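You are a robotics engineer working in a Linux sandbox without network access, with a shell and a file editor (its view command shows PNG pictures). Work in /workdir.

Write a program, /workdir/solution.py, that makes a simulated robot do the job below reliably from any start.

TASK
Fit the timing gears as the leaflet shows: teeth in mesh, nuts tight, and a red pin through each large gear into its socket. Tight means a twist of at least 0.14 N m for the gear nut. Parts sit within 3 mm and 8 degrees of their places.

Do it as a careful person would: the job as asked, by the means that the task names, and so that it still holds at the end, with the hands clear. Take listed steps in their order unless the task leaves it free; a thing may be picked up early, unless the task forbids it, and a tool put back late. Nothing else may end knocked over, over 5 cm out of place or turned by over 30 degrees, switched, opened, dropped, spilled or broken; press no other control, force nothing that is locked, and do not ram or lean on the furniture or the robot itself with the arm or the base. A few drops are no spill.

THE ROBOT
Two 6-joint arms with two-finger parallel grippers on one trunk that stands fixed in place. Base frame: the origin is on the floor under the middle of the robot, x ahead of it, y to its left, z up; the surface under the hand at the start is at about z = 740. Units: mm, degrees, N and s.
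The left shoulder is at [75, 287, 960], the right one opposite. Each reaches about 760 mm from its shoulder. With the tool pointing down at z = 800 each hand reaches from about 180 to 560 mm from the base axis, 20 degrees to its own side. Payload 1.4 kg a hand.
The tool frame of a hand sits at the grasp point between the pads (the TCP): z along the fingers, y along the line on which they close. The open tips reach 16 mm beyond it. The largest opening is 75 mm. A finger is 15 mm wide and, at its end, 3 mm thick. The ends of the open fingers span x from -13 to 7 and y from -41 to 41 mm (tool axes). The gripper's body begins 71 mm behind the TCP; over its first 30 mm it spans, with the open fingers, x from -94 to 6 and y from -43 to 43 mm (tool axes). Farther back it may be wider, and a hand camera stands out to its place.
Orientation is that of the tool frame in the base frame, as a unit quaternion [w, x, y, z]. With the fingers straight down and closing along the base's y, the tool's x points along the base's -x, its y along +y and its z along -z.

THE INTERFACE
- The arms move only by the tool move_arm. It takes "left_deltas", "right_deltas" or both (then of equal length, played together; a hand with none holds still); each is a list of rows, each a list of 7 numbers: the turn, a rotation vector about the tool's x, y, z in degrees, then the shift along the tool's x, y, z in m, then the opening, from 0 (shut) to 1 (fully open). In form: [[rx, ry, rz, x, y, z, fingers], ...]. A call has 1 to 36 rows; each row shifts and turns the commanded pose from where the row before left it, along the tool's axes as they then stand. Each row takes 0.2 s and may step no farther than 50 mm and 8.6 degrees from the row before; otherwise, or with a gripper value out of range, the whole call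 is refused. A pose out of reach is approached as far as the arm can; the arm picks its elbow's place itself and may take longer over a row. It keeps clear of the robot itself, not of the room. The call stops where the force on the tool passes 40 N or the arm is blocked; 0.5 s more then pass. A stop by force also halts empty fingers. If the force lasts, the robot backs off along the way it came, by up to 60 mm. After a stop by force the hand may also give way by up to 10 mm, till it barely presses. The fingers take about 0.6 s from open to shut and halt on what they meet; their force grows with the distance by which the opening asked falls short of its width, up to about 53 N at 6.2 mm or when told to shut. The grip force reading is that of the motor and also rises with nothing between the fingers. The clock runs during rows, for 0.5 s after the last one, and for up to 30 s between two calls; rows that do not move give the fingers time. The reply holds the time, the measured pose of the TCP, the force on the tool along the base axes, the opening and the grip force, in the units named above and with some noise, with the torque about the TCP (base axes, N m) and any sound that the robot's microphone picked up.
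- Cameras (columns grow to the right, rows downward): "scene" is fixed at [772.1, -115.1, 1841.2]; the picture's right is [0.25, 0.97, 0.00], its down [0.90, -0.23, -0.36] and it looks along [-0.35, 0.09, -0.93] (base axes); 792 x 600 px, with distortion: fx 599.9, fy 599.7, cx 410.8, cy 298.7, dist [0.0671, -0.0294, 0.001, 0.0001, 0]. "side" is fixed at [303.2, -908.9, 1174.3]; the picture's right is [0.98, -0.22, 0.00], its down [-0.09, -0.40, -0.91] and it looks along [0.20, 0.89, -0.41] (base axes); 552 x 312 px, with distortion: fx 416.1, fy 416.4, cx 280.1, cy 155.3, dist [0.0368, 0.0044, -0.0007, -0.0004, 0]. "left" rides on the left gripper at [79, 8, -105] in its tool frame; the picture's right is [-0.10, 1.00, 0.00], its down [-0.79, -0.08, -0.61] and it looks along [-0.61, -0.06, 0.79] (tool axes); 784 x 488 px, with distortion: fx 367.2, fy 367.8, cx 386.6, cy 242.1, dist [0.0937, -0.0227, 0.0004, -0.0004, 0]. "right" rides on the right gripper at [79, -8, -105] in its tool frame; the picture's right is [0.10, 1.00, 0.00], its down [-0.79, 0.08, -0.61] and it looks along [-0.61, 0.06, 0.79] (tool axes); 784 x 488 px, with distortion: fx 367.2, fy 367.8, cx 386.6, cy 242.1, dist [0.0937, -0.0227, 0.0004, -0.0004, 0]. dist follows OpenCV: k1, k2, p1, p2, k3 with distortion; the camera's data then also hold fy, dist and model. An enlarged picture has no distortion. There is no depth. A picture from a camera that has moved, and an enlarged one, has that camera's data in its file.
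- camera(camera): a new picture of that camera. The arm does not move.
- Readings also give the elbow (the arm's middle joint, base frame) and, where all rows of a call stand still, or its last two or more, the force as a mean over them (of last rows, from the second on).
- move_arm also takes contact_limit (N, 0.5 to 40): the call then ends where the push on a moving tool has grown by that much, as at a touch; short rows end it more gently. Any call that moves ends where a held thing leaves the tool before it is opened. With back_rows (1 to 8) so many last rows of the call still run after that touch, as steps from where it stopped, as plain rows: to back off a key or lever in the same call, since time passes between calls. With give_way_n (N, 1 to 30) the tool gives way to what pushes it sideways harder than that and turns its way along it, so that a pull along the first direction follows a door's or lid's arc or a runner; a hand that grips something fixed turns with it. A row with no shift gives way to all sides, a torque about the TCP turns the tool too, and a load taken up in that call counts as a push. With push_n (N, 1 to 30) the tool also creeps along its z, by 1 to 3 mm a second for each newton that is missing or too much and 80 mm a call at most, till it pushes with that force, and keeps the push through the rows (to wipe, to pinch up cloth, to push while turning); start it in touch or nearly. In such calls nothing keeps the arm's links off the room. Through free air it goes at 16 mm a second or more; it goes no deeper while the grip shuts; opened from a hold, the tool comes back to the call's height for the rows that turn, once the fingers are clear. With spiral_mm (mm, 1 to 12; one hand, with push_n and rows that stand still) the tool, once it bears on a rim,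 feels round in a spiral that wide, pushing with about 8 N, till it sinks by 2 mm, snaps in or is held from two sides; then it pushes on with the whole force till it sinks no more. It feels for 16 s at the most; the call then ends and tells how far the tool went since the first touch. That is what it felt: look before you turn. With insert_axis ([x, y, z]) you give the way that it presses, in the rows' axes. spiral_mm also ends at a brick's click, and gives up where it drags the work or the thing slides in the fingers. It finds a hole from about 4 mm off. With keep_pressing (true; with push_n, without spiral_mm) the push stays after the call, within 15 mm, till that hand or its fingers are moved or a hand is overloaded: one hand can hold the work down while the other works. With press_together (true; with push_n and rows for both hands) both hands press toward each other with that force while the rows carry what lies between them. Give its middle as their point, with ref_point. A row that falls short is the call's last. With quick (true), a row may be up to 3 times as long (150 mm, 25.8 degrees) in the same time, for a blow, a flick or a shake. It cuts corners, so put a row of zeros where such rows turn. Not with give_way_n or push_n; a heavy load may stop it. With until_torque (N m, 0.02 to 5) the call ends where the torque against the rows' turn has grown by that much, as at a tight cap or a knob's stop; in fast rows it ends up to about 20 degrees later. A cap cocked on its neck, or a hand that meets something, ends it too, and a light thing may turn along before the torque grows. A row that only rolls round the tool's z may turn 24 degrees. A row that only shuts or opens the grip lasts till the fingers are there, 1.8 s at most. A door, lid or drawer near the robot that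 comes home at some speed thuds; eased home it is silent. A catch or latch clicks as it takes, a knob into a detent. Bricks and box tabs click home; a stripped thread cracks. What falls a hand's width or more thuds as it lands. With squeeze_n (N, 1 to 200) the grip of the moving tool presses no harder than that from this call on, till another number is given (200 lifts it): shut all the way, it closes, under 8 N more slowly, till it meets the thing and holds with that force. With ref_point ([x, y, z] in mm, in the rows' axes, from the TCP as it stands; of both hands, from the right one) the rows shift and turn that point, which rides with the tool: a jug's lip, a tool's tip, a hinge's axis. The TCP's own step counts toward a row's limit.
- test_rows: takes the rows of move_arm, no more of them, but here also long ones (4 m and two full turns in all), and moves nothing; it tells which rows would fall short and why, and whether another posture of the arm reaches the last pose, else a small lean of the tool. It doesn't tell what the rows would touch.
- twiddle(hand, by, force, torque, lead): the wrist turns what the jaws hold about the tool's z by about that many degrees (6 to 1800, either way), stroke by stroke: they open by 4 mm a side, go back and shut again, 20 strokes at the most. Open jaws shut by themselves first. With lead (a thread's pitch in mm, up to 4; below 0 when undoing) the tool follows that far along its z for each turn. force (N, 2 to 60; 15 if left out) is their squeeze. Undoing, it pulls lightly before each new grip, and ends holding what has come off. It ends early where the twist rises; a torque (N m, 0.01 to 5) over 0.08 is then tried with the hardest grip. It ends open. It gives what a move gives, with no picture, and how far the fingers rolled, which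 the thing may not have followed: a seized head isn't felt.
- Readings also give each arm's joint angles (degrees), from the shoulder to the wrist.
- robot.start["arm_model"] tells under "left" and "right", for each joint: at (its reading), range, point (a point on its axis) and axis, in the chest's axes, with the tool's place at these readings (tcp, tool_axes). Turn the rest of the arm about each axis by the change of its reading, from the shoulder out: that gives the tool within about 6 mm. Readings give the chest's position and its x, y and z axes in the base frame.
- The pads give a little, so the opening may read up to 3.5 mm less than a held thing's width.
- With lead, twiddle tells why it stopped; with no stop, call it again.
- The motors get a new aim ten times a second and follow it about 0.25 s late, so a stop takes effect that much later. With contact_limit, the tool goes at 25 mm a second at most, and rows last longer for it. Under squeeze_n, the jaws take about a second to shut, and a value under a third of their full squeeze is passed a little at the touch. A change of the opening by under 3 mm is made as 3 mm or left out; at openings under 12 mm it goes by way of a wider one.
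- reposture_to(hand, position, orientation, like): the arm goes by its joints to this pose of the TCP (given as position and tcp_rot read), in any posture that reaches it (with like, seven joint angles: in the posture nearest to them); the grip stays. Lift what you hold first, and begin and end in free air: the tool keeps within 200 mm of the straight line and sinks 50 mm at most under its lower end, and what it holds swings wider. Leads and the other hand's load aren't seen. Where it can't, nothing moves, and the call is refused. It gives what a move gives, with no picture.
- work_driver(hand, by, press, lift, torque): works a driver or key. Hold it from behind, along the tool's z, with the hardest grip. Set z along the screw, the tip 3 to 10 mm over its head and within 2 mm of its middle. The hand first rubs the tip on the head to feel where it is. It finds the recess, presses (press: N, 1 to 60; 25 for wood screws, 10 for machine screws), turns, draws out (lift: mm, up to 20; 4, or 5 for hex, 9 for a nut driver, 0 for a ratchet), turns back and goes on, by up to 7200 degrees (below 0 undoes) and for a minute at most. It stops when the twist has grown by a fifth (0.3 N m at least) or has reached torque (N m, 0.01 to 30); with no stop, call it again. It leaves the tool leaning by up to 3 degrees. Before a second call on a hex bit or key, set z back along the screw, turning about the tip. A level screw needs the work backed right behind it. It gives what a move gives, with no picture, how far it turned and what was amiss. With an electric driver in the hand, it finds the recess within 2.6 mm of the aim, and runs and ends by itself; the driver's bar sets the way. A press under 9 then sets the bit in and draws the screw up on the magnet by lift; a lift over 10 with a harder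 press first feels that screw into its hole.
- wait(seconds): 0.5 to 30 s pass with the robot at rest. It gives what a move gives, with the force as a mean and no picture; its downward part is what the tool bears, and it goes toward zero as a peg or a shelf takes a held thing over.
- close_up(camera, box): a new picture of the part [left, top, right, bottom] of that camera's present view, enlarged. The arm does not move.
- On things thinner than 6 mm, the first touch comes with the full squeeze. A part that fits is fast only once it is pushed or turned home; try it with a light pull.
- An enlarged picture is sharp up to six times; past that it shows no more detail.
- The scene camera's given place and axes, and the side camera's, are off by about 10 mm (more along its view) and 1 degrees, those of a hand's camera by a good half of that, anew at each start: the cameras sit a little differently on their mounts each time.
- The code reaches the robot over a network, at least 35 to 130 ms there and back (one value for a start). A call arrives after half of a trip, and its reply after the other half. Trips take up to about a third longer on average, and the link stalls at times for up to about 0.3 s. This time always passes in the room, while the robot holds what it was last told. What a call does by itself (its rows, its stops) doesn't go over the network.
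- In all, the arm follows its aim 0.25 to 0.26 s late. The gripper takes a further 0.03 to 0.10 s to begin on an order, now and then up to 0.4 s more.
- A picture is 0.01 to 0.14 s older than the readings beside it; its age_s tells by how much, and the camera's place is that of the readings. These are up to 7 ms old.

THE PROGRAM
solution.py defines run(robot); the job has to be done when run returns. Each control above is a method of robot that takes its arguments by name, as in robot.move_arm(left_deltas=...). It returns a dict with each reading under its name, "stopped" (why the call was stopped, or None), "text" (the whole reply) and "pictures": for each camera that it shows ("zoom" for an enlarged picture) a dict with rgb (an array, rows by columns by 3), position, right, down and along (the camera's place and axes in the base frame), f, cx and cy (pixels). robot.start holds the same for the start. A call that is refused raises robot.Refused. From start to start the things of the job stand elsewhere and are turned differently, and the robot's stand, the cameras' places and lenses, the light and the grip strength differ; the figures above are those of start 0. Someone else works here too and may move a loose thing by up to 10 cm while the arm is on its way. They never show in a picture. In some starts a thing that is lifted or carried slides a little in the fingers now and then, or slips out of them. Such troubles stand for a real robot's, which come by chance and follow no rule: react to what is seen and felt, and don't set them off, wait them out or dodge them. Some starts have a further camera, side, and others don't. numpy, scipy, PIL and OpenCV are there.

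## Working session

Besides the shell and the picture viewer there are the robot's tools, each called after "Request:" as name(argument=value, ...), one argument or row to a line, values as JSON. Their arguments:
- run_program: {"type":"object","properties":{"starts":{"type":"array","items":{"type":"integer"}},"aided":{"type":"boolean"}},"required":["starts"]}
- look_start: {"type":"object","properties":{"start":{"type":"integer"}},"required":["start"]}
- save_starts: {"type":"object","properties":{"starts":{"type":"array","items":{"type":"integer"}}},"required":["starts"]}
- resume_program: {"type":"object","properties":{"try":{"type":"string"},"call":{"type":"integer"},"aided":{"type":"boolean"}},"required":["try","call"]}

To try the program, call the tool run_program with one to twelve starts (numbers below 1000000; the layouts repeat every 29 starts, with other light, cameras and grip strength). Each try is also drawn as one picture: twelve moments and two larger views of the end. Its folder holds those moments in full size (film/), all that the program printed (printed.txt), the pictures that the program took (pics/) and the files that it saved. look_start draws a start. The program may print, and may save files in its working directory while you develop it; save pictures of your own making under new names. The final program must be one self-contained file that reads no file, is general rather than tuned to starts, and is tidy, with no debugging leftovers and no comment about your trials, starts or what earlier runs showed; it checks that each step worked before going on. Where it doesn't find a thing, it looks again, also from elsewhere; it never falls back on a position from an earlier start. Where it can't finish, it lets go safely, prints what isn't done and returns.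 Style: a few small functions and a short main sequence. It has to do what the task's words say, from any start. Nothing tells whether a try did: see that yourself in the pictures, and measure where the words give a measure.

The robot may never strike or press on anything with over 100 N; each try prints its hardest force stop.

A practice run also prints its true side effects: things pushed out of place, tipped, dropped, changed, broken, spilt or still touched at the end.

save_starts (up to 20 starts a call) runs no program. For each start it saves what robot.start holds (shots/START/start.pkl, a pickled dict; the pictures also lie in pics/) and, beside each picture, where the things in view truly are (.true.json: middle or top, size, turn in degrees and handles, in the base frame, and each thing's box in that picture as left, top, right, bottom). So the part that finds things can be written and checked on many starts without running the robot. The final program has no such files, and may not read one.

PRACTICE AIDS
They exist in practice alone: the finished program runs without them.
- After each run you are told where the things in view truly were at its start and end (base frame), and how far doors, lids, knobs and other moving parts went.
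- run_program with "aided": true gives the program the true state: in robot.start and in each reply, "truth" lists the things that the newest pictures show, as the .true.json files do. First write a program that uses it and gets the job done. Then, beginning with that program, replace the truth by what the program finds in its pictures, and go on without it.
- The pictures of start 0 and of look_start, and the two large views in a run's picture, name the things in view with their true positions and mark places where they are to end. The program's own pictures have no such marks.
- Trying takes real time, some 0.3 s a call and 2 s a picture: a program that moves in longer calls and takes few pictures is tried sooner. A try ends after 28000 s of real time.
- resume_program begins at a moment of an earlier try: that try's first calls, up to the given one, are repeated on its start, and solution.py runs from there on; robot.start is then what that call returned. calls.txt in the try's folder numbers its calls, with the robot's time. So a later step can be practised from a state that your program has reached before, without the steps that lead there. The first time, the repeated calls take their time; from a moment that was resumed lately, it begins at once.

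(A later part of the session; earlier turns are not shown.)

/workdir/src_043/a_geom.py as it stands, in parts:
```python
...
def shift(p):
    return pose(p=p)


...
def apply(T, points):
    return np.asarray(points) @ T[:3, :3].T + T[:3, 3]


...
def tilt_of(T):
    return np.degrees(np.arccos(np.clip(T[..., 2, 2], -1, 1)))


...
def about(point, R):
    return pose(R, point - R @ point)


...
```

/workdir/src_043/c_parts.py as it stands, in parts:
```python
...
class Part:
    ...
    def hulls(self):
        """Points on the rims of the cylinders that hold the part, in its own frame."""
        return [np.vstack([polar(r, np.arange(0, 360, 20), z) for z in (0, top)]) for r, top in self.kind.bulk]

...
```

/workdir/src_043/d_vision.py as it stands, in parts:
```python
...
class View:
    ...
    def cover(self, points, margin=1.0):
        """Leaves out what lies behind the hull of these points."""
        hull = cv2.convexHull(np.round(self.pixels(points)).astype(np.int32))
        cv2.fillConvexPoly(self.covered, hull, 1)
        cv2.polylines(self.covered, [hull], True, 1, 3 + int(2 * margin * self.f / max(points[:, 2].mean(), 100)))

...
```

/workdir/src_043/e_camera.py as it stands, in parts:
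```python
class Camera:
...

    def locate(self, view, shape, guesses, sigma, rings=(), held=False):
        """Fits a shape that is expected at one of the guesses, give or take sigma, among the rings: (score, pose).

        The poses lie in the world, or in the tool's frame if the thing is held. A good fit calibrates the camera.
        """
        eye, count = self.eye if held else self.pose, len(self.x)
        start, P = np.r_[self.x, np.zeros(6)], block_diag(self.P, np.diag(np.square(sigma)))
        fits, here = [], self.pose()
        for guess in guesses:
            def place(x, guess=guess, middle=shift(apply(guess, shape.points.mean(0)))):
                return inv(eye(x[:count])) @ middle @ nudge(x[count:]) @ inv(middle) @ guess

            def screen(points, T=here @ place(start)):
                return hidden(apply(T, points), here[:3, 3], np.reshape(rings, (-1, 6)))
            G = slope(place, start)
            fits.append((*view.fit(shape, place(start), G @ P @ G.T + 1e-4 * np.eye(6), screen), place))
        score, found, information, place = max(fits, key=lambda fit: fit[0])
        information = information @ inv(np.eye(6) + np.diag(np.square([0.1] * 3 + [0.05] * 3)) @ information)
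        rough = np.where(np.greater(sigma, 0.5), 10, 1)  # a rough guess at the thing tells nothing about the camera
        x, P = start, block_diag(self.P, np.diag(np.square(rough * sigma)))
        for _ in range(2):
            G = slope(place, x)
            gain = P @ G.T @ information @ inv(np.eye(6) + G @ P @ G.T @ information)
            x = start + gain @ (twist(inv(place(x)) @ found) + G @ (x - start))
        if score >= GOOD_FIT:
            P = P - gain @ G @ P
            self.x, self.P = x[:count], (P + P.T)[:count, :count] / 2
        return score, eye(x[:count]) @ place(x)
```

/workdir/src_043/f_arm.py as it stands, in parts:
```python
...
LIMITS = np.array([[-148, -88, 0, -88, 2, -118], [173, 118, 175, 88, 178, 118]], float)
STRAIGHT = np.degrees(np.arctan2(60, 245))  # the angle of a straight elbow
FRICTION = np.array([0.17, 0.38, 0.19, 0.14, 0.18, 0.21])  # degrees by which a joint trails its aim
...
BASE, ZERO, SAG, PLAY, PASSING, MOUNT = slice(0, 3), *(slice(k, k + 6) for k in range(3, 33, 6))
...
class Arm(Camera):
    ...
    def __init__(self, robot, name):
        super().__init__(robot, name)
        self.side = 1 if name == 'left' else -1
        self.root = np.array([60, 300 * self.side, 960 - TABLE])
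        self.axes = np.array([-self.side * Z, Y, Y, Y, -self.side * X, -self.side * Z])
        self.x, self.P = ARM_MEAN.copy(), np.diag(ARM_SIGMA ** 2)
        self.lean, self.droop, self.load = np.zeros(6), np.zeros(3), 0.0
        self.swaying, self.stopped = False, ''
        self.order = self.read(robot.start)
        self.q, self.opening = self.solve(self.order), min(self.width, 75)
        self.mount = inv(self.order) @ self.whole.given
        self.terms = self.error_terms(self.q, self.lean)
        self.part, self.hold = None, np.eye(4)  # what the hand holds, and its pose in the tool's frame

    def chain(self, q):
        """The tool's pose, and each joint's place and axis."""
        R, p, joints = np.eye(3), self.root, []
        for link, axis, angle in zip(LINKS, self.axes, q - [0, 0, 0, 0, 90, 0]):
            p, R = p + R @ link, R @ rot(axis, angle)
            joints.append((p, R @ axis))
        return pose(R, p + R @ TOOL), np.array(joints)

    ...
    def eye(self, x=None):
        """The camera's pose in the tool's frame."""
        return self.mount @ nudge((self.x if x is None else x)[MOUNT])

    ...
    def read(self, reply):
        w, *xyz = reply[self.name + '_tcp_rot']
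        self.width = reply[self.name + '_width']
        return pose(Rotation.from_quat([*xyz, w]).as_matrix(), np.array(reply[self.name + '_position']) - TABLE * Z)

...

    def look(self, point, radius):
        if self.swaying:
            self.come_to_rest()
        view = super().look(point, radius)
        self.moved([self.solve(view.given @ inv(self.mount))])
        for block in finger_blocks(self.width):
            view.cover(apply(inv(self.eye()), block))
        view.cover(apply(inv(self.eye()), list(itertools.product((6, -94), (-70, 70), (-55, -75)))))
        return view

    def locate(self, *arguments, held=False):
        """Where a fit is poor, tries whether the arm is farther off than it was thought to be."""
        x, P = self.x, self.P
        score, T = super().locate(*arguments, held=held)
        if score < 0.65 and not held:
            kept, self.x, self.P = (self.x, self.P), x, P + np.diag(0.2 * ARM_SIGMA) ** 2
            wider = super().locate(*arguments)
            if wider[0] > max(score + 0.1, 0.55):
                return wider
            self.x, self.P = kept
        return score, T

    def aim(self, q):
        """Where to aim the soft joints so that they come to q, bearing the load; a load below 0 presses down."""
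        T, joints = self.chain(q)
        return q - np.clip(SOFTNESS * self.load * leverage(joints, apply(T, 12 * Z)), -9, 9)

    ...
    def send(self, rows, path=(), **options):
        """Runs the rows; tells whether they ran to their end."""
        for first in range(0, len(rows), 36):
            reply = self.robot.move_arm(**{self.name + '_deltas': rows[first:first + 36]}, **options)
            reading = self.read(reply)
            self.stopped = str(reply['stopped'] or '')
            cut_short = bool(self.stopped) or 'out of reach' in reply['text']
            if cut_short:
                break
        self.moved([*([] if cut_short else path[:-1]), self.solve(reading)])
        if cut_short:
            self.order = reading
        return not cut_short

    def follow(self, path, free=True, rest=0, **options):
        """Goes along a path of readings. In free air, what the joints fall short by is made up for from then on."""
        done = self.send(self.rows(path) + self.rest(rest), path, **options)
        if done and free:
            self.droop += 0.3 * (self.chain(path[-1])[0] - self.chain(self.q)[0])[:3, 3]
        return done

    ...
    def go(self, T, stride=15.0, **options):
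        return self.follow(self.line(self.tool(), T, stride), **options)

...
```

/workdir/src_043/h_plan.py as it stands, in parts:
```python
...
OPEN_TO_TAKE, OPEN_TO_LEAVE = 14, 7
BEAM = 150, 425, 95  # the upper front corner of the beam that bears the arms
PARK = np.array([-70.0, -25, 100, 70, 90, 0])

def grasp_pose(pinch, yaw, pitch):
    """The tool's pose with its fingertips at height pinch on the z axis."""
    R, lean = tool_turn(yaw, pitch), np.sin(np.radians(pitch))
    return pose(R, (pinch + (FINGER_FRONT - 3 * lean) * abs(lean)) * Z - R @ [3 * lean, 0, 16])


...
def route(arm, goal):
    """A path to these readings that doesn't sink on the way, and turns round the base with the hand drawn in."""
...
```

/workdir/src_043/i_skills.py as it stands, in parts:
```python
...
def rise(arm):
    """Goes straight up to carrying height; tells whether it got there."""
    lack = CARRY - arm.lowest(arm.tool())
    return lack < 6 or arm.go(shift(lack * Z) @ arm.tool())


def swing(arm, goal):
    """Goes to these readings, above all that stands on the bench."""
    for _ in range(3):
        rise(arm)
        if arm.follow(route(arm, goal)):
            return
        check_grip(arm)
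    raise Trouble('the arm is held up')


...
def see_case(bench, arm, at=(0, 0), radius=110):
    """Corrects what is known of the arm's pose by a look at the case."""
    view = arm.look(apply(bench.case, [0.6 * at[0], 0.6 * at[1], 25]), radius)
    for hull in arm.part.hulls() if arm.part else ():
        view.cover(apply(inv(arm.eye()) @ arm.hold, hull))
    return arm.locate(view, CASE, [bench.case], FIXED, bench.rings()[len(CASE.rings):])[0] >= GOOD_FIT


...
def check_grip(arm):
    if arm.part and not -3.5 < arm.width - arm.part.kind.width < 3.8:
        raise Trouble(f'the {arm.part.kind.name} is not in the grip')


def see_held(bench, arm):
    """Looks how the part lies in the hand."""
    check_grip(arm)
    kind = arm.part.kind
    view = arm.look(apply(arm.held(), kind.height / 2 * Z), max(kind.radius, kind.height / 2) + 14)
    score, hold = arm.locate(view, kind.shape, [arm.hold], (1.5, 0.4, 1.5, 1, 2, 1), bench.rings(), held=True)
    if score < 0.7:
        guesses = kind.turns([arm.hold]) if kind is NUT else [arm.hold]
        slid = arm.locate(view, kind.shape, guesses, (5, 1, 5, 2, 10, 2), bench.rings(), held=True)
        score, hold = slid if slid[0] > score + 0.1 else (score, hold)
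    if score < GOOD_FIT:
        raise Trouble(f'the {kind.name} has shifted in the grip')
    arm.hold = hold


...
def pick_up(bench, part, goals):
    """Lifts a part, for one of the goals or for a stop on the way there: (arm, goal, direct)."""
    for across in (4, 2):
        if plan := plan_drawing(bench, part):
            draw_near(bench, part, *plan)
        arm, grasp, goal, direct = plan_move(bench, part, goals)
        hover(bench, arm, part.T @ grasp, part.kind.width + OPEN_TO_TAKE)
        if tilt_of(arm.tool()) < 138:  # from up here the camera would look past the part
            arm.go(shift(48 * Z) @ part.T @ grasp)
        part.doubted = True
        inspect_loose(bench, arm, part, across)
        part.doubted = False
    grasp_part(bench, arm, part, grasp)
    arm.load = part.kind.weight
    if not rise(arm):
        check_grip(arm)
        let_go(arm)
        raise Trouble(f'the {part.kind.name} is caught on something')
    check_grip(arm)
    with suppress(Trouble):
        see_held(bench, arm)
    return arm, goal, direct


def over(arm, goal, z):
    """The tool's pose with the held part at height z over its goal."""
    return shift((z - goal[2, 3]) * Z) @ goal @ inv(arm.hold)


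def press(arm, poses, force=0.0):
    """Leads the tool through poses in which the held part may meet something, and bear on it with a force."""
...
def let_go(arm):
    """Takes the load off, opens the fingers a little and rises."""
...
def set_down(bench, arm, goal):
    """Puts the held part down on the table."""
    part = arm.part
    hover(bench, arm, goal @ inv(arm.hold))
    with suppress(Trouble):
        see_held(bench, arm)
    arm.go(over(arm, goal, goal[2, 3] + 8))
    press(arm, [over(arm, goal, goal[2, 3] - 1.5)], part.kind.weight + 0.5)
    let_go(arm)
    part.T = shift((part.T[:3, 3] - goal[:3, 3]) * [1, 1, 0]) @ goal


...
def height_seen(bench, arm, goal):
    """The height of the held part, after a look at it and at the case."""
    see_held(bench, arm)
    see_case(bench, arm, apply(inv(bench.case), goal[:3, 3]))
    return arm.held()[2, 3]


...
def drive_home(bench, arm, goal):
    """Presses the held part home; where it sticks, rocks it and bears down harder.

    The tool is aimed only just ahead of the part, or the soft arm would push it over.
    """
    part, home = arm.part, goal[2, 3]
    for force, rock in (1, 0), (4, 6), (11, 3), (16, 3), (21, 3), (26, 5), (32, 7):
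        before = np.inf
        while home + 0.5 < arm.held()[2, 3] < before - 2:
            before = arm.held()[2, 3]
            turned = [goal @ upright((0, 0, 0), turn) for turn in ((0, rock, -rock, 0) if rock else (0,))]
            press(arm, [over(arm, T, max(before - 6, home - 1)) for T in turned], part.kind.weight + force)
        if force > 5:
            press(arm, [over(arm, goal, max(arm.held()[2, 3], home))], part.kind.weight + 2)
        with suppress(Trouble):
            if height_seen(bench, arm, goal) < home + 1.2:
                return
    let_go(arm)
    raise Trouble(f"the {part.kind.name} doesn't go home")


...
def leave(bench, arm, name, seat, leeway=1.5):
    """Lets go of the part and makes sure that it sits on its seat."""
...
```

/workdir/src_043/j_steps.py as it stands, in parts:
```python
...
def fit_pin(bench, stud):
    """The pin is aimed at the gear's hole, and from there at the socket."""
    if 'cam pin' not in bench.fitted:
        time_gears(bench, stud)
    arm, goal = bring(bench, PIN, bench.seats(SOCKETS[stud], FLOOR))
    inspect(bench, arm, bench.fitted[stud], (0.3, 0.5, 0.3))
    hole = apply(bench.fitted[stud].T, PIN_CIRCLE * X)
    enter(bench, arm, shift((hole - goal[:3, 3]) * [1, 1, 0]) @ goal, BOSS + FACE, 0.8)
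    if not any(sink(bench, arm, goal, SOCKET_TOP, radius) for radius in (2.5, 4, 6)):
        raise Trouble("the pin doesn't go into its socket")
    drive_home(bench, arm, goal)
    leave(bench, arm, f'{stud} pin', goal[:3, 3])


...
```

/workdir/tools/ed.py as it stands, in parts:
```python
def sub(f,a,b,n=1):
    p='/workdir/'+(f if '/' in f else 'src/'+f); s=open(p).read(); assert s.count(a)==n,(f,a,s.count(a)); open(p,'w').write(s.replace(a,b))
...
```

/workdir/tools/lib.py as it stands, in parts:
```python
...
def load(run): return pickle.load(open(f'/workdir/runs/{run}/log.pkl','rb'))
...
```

Request:
resume_program(
  try="043_start59",
  call=283,
)

```text
start 59: the program ran to its end; ended at 342 s after 4 calls; force stops 0; side effects: none; picture: runs/044_start59/film.png
truly, at the start (base frame, mm): idler bush middle [390.0, 215.0, 752.0], turned 129.0 degrees; idler gear middle [546.0, 249.0, 752.0], turned -124.0 degrees; gear washer middle [515.0, -216.0, 754.0], turned -90.0 degrees; crank gear middle [376.0, 67.0, 752.0], turned -105.0 degrees; gear washer middle [515.0, -272.0, 754.0], turned -90.0 degrees; cam gear middle [673.0, 274.0, 752.0], turned -165.0 degrees; gear washer middle [515.0, -328.0, 754.0], turned -90.0 degrees; pump gear middle [759.0, -464.0, 752.0], turned 6.0 degrees; gear washer middle [515.0, -382.0, 754.0], turned -92.0 degrees; timing pin middle [400.0, -354.0, 766.0], turned 104.0 degrees; timing pin middle [386.0, -314.0, 766.0], turned -95.0 degrees; gear nut middle [585.0, -216.0, 746.0], turned 136.0 degrees; gear nut middle [704.0, -321.0, 746.0], turned 122.0 degrees; gear nut middle [378.0, -180.0, 746.0], turned -144.0 degrees; gear nut middle [422.0, -453.0, 746.0], turned -163.0 degrees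; timing case middle [525.0, 2.0, 771.0], turned -90.0 degrees
truly, at the end (base frame, mm): idler bush middle [530.0, 0.0, 770.0], turned 110.0 degrees; idler gear middle [530.0, 0.0, 770.0], turned -152.0 degrees; gear washer middle [515.0, -216.0, 754.0], turned -90.0 degrees; crank gear middle [376.0, 67.0, 752.0], turned -105.0 degrees; gear washer middle [515.0, -272.0, 754.0], turned -90.0 degrees; cam gear middle [556.0, 72.0, 770.0], turned 67.0 degrees; gear washer middle [515.0, -328.0, 754.0], turned -90.0 degrees; pump gear middle [696.0, -449.0, 752.0], turned 5.0 degrees; gear washer middle [515.0, -382.0, 754.0], turned -92.0 degrees; timing pin middle [400.0, -354.0, 766.0], turned 104.0 degrees; timing pin middle [386.0, -314.0, 766.0], turned -95.0 degrees; gear nut middle [585.0, -216.0, 746.0], turned 136.0 degrees; gear nut middle [704.0, -321.0, 746.0], turned 122.0 degrees; gear nut middle [378.0, -180.0, 746.0], turned -144.0 degrees; parts carton middle [960.0, -660.0, 775.0], turned -85.0 degrees; leaflet middle [858.0, -91.0, 873.0], turned -88.0 degrees
start 337.9 [730.6, -462.4, 821.4] [0.442, 0.128, 0.887, -0.039] [-13.9, 74.6, 0.0, 35.7, 17.0, 89.6, 2.8] 29.0 stopped in row 8 (right hand): the arm was blocked; the commanded pose is now the measured one
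rep 338.8 [711.5, -456.6, 867.2] [0.401, 0.13, 0.906, -0.036] [-13.8, 72.3, 0.0, 26.5, 33.7, 89.7, 2.8] 29.5 None
rep 339.5 [714.3, -458.4, 870.1] [0.408, 0.131, 0.903, -0.037] [-13.9, 72.5, 0.0, 26.0, 33.2, 89.6, 2.8] 0.0 stopped (right hand): the held thing left the tool; the commanded pose is now the measured one
, 1.2, 0.3]
right_ft_torque: [-0.03, -0.08, -0.01]
right_width: 0.0
right_finger_force: 40.6
right_joint angles: [-13.9, 72.5, 0.0, 26.0, 33.2, 89.6, 2.8]
right_elbow: [323.9, -365.0, 1039.0]
chest position: [0.1, 0.1, 959.9]
chest axes: [[1.0, 0.0, 0.0], [0.0, 1.0, 0.0], [0.0, 0.0, 1.0]]
stops so far: 1
stopped (right hand): the held thing left the tool; the commanded pose is now the measured one
rest 340.7 [717.8, -459.1, 879.9] [0.419, 0.129, 0.898, -0.037] [-13.9, 72.3, 0.0, 25.0, 33.1, 89.6, 2.8] 0.0 None
wait 342.2 [717.8, -459.1, 879.9] [0.419, 0.129, 0.898, -0.037] [-13.9, 72.3, 0.0, 25.0, 33.1, 89.6, 2.8] 0.0 None
```

```bash
cd /workdir; cat > solution.py <<'EOF'
import numpy as np
from scipy.spatial.transform import Rotation as R
def show(tag, r, h='right'):
    print(tag, r['t'], r[h+'_position'], r[h+'_tcp_rot'], r[h+'_joint angles'], r[h+'_width'], r.get('stopped'))
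def run(robot):
    r = robot.start; show('start', r)
    w,*x = r['right_tcp_rot']; M = R.from_quat([*x,w]).as_matrix()
    for name, d, turn in [('up',(0,0,40),0),('fwd',(40,0,0),0),('fwdup',(28,0,28),0),('back',(-40,0,0),0),('y-',(0,-40,0),0),('y+',(0,40,0),0),('pitch+',(0,0,0),8),('pitch-',(0,0,0),-8),('up p+',(0,0,40),8),('up p-',(0,0,40),-8)]:
        t = robot.test_rows(right_deltas=[[0,turn,0,*[float(v) for v in M.T@np.array(d)/1000],0.49]])
        print(name, t['text'][:170].replace('\n',' / '))
    for h in 'left', 'right':
        p, q = r[h+'_position'], r[h+'_tcp_rot']; show('before', r, h)
        if h == 'right': p = [p[0], p[1], p[2] + 80]
        try:
            s = robot.reposture_to(hand=h, position=p, orientation=q, like=r[h+'_joint angles']); show('rep', s, h)
            s = robot.wait(seconds=1); show('wait', s, h)
        except robot.Refused as e: print('refused', e)
EOF
```

```text
(no output)
```

Request:
resume_program(
  try="043_start59",
  call=381,
)

```text
start 59: the program ran to its end; ended at 457 s after 14 calls; force stops 1, the hardest at 40 N; side effects: none; picture: runs/045_start59/film.png
truly, at the start (base frame, mm): idler bush middle [390.0, 215.0, 752.0], turned 129.0 degrees; idler gear middle [546.0, 249.0, 752.0], turned -124.0 degrees; gear washer middle [515.0, -216.0, 754.0], turned -90.0 degrees; crank gear middle [376.0, 67.0, 752.0], turned -105.0 degrees; gear washer middle [515.0, -272.0, 754.0], turned -90.0 degrees; cam gear middle [673.0, 274.0, 752.0], turned -165.0 degrees; gear washer middle [515.0, -328.0, 754.0], turned -90.0 degrees; pump gear middle [759.0, -464.0, 752.0], turned 6.0 degrees; gear washer middle [515.0, -382.0, 754.0], turned -92.0 degrees; timing pin middle [400.0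, -354.0, 766.0], turned 104.0 degrees; timing pin middle [386.0, -314.0, 766.0], turned -95.0 degrees; gear nut middle [585.0, -216.0, 746.0], turned 136.0 degrees; gear nut middle [704.0, -321.0, 746.0], turned 122.0 degrees; gear nut middle [378.0, -180.0, 746.0], turned -144.0 degrees; gear nut middle [422.0, -453.0, 746.0], turned -163.0 degrees; timing case middle [525.0, 2.0, 771.0], turned -90.0 degrees
truly, at the end (base frame, mm): idler bush middle [530.0, 0.0, 770.0], turned 110.0 degrees; idler gear middle [530.0, 0.0, 770.0], turned -152.0 degrees; gear washer middle [515.0, -216.0, 754.0], turned -90.0 degrees; crank gear middle [376.0, 67.0, 752.0], turned -105.0 degrees; gear washer middle [515.0, -272.0, 754.0], turned -90.0 degrees; cam gear middle [556.0, 72.0, 770.0], turned 67.0 degrees; gear washer middle [515.0, -328.0, 754.0], turned -90.0 degrees; pump gear middle [424.0, -94.0, 752.0], turned 4.0 degrees; gear washer middle [515.0, -382.0, 754.0], turned -92.0 degrees; timing pin middle [400.0, -354.0, 766.0], turned 104.0 degrees; timing pin middle [386.0, -314.0, 766.0], turned -95.0 degrees; gear nut middle [585.0, -216.0, 746.0], turned 136.0 degrees; gear nut middle [704.0, -321.0, 746.0], turned 122.0 degrees; gear nut middle [378.0, -180.0, 746.0], turned -144.0 degrees; gear nut middle [422.0, -453.0, 746.0], turned -163.0 degrees; timing case middle [525.0, 2.0, 771.0], turned -90.0 degrees
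start 451.4 [390.2, -86.9, 770.8] [0.611, 0.111, 0.784, -0.007] [51.8, 46.5, 0.0, 143.6, -72.0, 147.3, 31.6] 43.7 None
up every row is in reach
fwd every row is in reach
fwdup every row is in reach
back right hand would fall short: row 1 (row 1: the arm would meet the robot's body; short by 40.0 mm and 0.0 degrees; no clear posture reaches the last pose from here; it doe
y- right hand would fall short: row 1 (row 1: the arm would meet the robot's body; short by 38.0 mm and 0.0 degrees; no clear posture reaches the last pose from here; it doe
y+ every row is in reach
pitch+ every row is in reach
pitch- right hand would fall short: row 1 (row 1: the arm would meet the robot's body; short by 0.0 mm and 8.0 degrees; no clear posture reaches the last pose from here; it does
up p+ every row is in reach
up p- right hand would fall short: row 1 (row 1: the arm would meet the robot's body; short by 38.0 mm and 8.0 degrees; no clear posture reaches the last pose from here; it doe
before 451.4 [138.8, 514.5, 1102.2] [0.245, -0.545, 0.782, 0.177] [-69.3, -25.3, 0.0, 99.3, 70.9, 90.8, 0.2] 75.0 None
rep 452.8 [138.8, 514.5, 1102.2] [0.245, -0.545, 0.782, 0.177] [-69.3, -25.3, 0.0, 99.3, 70.9, 90.8, 0.2] 75.0 None
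wait 454.3 [138.8, 514.5, 1102.2] [0.245, -0.545, 0.782, 0.177] [-69.3, -25.3, 0.0, 99.3, 70.9, 90.8, 0.2] 75.0 None
before 451.4 [390.2, -86.9, 770.8] [0.611, 0.111, 0.784, -0.007] [51.8, 46.5, 0.0, 143.6, -72.0, 147.3, 31.6] 43.7 None
rep 455.4 [391.4, -85.7, 849.3] [0.609, 0.11, 0.786, -0.007] [51.7, 24.2, 0.0, 145.8, -51.7, 147.0, 31.6] 43.7 None
wait 456.9 [390.9, -86.6, 849.8] [0.611, 0.11, 0.784, -0.007] [51.7, 24.2, 0.0, 146.2, -52.5, 147.2, 31.4] 43.7 None
```

```bash
cd /workdir; python3 - <<'EOF'
import pickle,numpy as np,glob
np.set_printoptions(precision=0,suppress=True,linewidth=220)
for s in 63,50,60,57,62,54:
    print(s,end=' ')
    for k in 2,5,8,11,12,14,16,18,19:
        S=pickle.load(open(f'runs/043_start{s}/state_{k:02d}.pkl','rb'))
        print(k,*[S['cams'][i]['droop'] for i in (1,2)],end=' | ')
    print()
EOF
```

```text
63 2 [ 2. -2. -0.] [-1. -1. -1.] | 5 [ 1. -1. -1.] [-1.  0. -0.] | 8 [ 1. -1. -1.] [-1. -1. -1.] | 11 [ 2. -2. -0.] [-0. -1. -1.] | 12 [ 2. -0.  1.] [-0. -1. -1.] | 14 [ 1. -0.  1.] [-1.  3.  0.] | 16 [ 1. -0.  1.] [-0.  3.  1.] | 18 [ 1. -0.  1.] [-1.  4.  1.] | 19 [ 1. -0.  1.] [-1.  1.  1.] | 
50 2 [1. 0. 2.] [ 1. -0. -0.] | 5 [1. 1. 2.] [ 1. -0.  1.] | 8 [ 2. -0.  2.] [ 1. -1. -1.] | 11 [3. 1. 2.] [ 1. -2. -2.] | 12 [ 0. -3.  2.] [ 1. -2. -2.] | 14 [ 1. -1.  4.] [ 0. -2. -3.] | 16 [ 1. -1.  3.] [-0. -0.  0.] | 18 [ 1. -2.  2.] [ 1. -1.  1.] | 19 [ 0. -0.  1.] [ 2. -1.  3.] | 
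60 2 [0. 1. 0.] [-0.  0. -1.] | 5 [ 1.  1. -0.] [-1. -1. -2.] | 8 [ 2. -1.  1.] [-2.  1. -1.] | 11 [ 2. -1.  1.] [-3.  1. -1.] | 12 [ 2. -1.  1.] [-1.  1.  1.] | 14 [ 2. -1.  1.] [ 2. -0.  1.] | 16 [ 2. -1.  1.] [ 2. -1.  1.] | 18 [ 2. -1.  1.] [ 1. -0.  2.] | 19 [ 2. -1.  1.] [-0.  0. -1.] | 
57 2 [2. 2. 1.] [ 0. -1.  0.] | 5 [2. 3. 1.] [-0.  0. -1.] | 8 [1. 2. 2.] [-1.  1. -0.] | 11 [ 1. -1.  2.] [-1.  2. -2.] | 12 [-0. -1.  2.] [-1.  2. -2.] | 14 [-1. -1.  2.] [-1.  2. -2.] | 16 [-0.  1.  1.] [1. 2. 1.] | 18 [-1. -1. -1.] [1. 1. 2.] | 19 [ 1. -0.  2.] [1. 1. 2.] | 
62 2 [-0.  1. -1.] [0. 1. 2.] | 5 [ 1. -0.  1.] [-1.  1. -2.] | 8 [ 2. -0.  1.] [-1. -1.  1.] | 11 [ 1. -0.  1.] [-1. -1. -0.] | 12 [ 0. -1.  1.] [-1. -1. -0.] | 14 [ 1. -0.  1.] [ 2. -2.  4.] | 16 [ 1. -0.  1.] [-0. -1.  3.] | 18 [ 0. -1.  3.] [ 0. -2.  3.] | 19 [-1. -1.  1.] [ 2. -2.  2.] | 
54 2 [-0. -0.  1.] [ 1. -0.  0.] | 5 [1. 2. 2.] [ 3. -1.  1.] | 8 [2. 2. 1.] [ 2. -1. -0.] | 11 [4. 2. 3.] [ 1. -1.  1.] | 12 [0. 1. 2.] [ 1. -1.  1.] | 14 [1. 2. 0.] [ 1. -1.  0.] | 16 [1. 0. 3.] [ 2. -0. -1.] | 18 [-0. -1.  2.] [ 0. -0. -4.] | 19 [1. 1. 1.] [ 0. -0. -4.] | 
```

```bash
cd /workdir/tools; cat > /tmp/e4.py <<'EOF'
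from ed import *
# order after a stop
sub('f_arm.py', """        if cut_short:
            self.order = reading
        return not cut_short
""", """        if cut_short:  # the command is now where the arm stopped, and a load has drawn it down from there
            self.order = self.chain(self.aim(self.q))[0] if self.load > 0 and self.width > 5 else reading
            self.droop, self.adrift = np.zeros(3), True
        return not cut_short

    def anchor(self):
        \"\"\"After a stop the commanded pose is known only roughly; this sets it to where the arm is.\"\"\"
        reply = self.robot.wait(seconds=0.5)
        position, orientation, like = (reply[f'{self.name}_{key}'] for key in ('position', 'tcp_rot', 'joint angles'))
        with suppress(self.robot.Refused):
            self.robot.reposture_to(hand=self.name, position=position, orientation=orientation, like=like)
            self.order, self.droop = self.read(reply), np.zeros(3)
        self.adrift = False
""")
sub('f_arm.py', "self.swaying, self.stopped = False, ''", "self.swaying, self.adrift, self.stopped = False, False, ''")
sub('i_skills.py', """    for _ in range(3):
        rise(arm)
        if arm.follow(route(arm, goal)):
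""", """    for _ in range(3):
        rise(arm)
        if arm.adrift and not arm.part:
            arm.anchor()
        if arm.follow(route(arm, goal)):
""")
# a blocked lift
sub('i_skills.py', """    if not rise(arm):
        check_grip(arm)
        let_go(arm)
""", """    if not any(rise(arm) for _ in range(3)):
        check_grip(arm)
        press(arm, [part.T @ grasp])
        let_go(arm)
""")
# the held part and the beam hide things
sub('f_arm.py', """    def look(self, point, radius):
        if self.swaying:""", """    def look(self, point, radius, at_load=False):
        \"\"\"The fingers are left out of the picture, and so is what they hold unless that is what it is taken of.\"\"\"
        if self.swaying:""")
sub('f_arm.py', """        view.cover(apply(inv(self.eye()), list(itertools.product((6, -94), (-70, 70), (-55, -75)))))
""", """        view.cover(apply(inv(self.eye()), list(itertools.product((6, -94), (-70, 70), (-55, -75)))))
        for hull in self.part.hulls() if self.part and not at_load else ():
            view.cover(apply(inv(self.eye()) @ self.hold, hull))
""")
sub('i_skills.py', """    for hull in arm.part.hulls() if arm.part else ():
        view.cover(apply(inv(arm.eye()) @ arm.hold, hull))
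""", "")
sub('i_skills.py', "max(kind.radius, kind.height / 2) + 14)", "max(kind.radius, kind.height / 2) + 14, at_load=True)")
sub('f_arm.py', '''    def locate(self, *arguments, held=False):
        """Where a fit is poor, tries whether the arm is farther off than it was thought to be."""
        x, P = self.x, self.P
        score, T''', '''    def locate(self, view, shape, guesses, sigma, rings=(), held=False):
        """Where a fit is poor, tries whether the arm is farther off than it was thought to be."""
        beam = BEAM[0] + self.x[BASE][0] - 1e5, 0, -1, 1e5, 0, BEAM[2]  # so wide a ring has a straight front
        x, P, arguments = self.x, self.P, (view, shape, guesses, sigma, [*rings, beam])
        score, T''')
sub('h_plan.py', "BEAM = 150, 425, 95  # the upper front corner of the beam that bears the arms\n", "")
sub('f_arm.py', "STRAIGHT = np.degrees", "BEAM = 150, 425, 95  # the upper front corner of the beam that bears the arms\nSTRAIGHT = np.degrees")
# pins
sub('i_skills.py', "if height_seen(bench, arm, goal) < home + 1.2:", "if height_seen(bench, arm, goal) < home + (2.2 if part.kind is PIN and force > 5 else 1.2):")
sub('j_steps.py', "leave(bench, arm, f'{stud} pin', goal[:3, 3])", "leave(bench, arm, f'{stud} pin', goal[:3, 3], 2.2)")
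# the camera stays off the table
sub('i_skills.py', """    arm.go(over(arm, goal, goal[2, 3] + 8))
    press(arm, [over(arm, goal, goal[2, 3] - 1.5)], part.kind.weight + 0.5)
""", """    T = goal @ inv(arm.hold)
    while T[2] @ HAND_PROFILE[0] < 2:  # a part that has shifted is put down aslant, to keep the camera off the table
        T = about(goal[:3, 3], rot(T[:3, 1])) @ T
    arm.go(shift(8 * Z) @ T)
    press(arm, [shift(-1.5 * Z) @ T], part.kind.weight + 0.5)
""")
EOF
PYTHONPATH=. python3 /tmp/e4.py; cd ..; awk 'length>120{print FILENAME": "FNR": "length}' src/*.py; tools/build.sh z; python3 - <<'EOF'
exec(open('/workdir/solution.py').read())
for pitch in 57,63,66:
    T=grasp_pose(13.5,-20,pitch); print(pitch,T[2]@HAND_PROFILE[0], end=' -> ')
    T=about(np.zeros(3), rot(T[:3,1]))@T; print(T[2]@HAND_PROFILE[0], 180-tilt_of(T))
EOF
```

```text
57 6.641186291908273 -> 9.48934056507641 56.0
63 -10.238766655667579 -> -7.421359280932528 62.000000000000014
66 -18.592681586634583 -> -15.801998747301546 64.99999999999997
```

```bash
cd /workdir && ls && wc -l src/*.py && cat tools/build.sh && ls runs | tail -20
```

```text
dev
old
pics
runs
shots
solution.py
src
src_023
src_026
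src_029
src_036
src_043
start0
tools
   86 src/a_geom.py
   74 src/b_shape.py
  140 src/c_parts.py
  144 src/d_vision.py
   52 src/e_camera.py
  261 src/f_arm.py
  243 src/g_survey.py
  235 src/h_plan.py
  336 src/i_skills.py
  205 src/j_steps.py
 1776 total
#!/bin/bash
# build.sh UPTO devfiles... : src files up to that letter + dev files
cd /workdir; u=$1; shift
(for f in src/*.py; do b=$(basename $f); [[ ! ${b:0:1} > $u ]] && cat $f; done; for f in "$@"; do cat dev/$f; done) > solution.py
python3 -c "import ast;ast.parse(open('/workdir/solution.py').read())"
040_start1054
040_start1055
040_start1056
041_start1014
041_start1054
042_start1036
043_start50
043_start52
043_start54
043_start55
043_start56
043_start57
043_start59
043_start60
043_start62
043_start63
043_start64
043_start76
044_start59
045_start59
```

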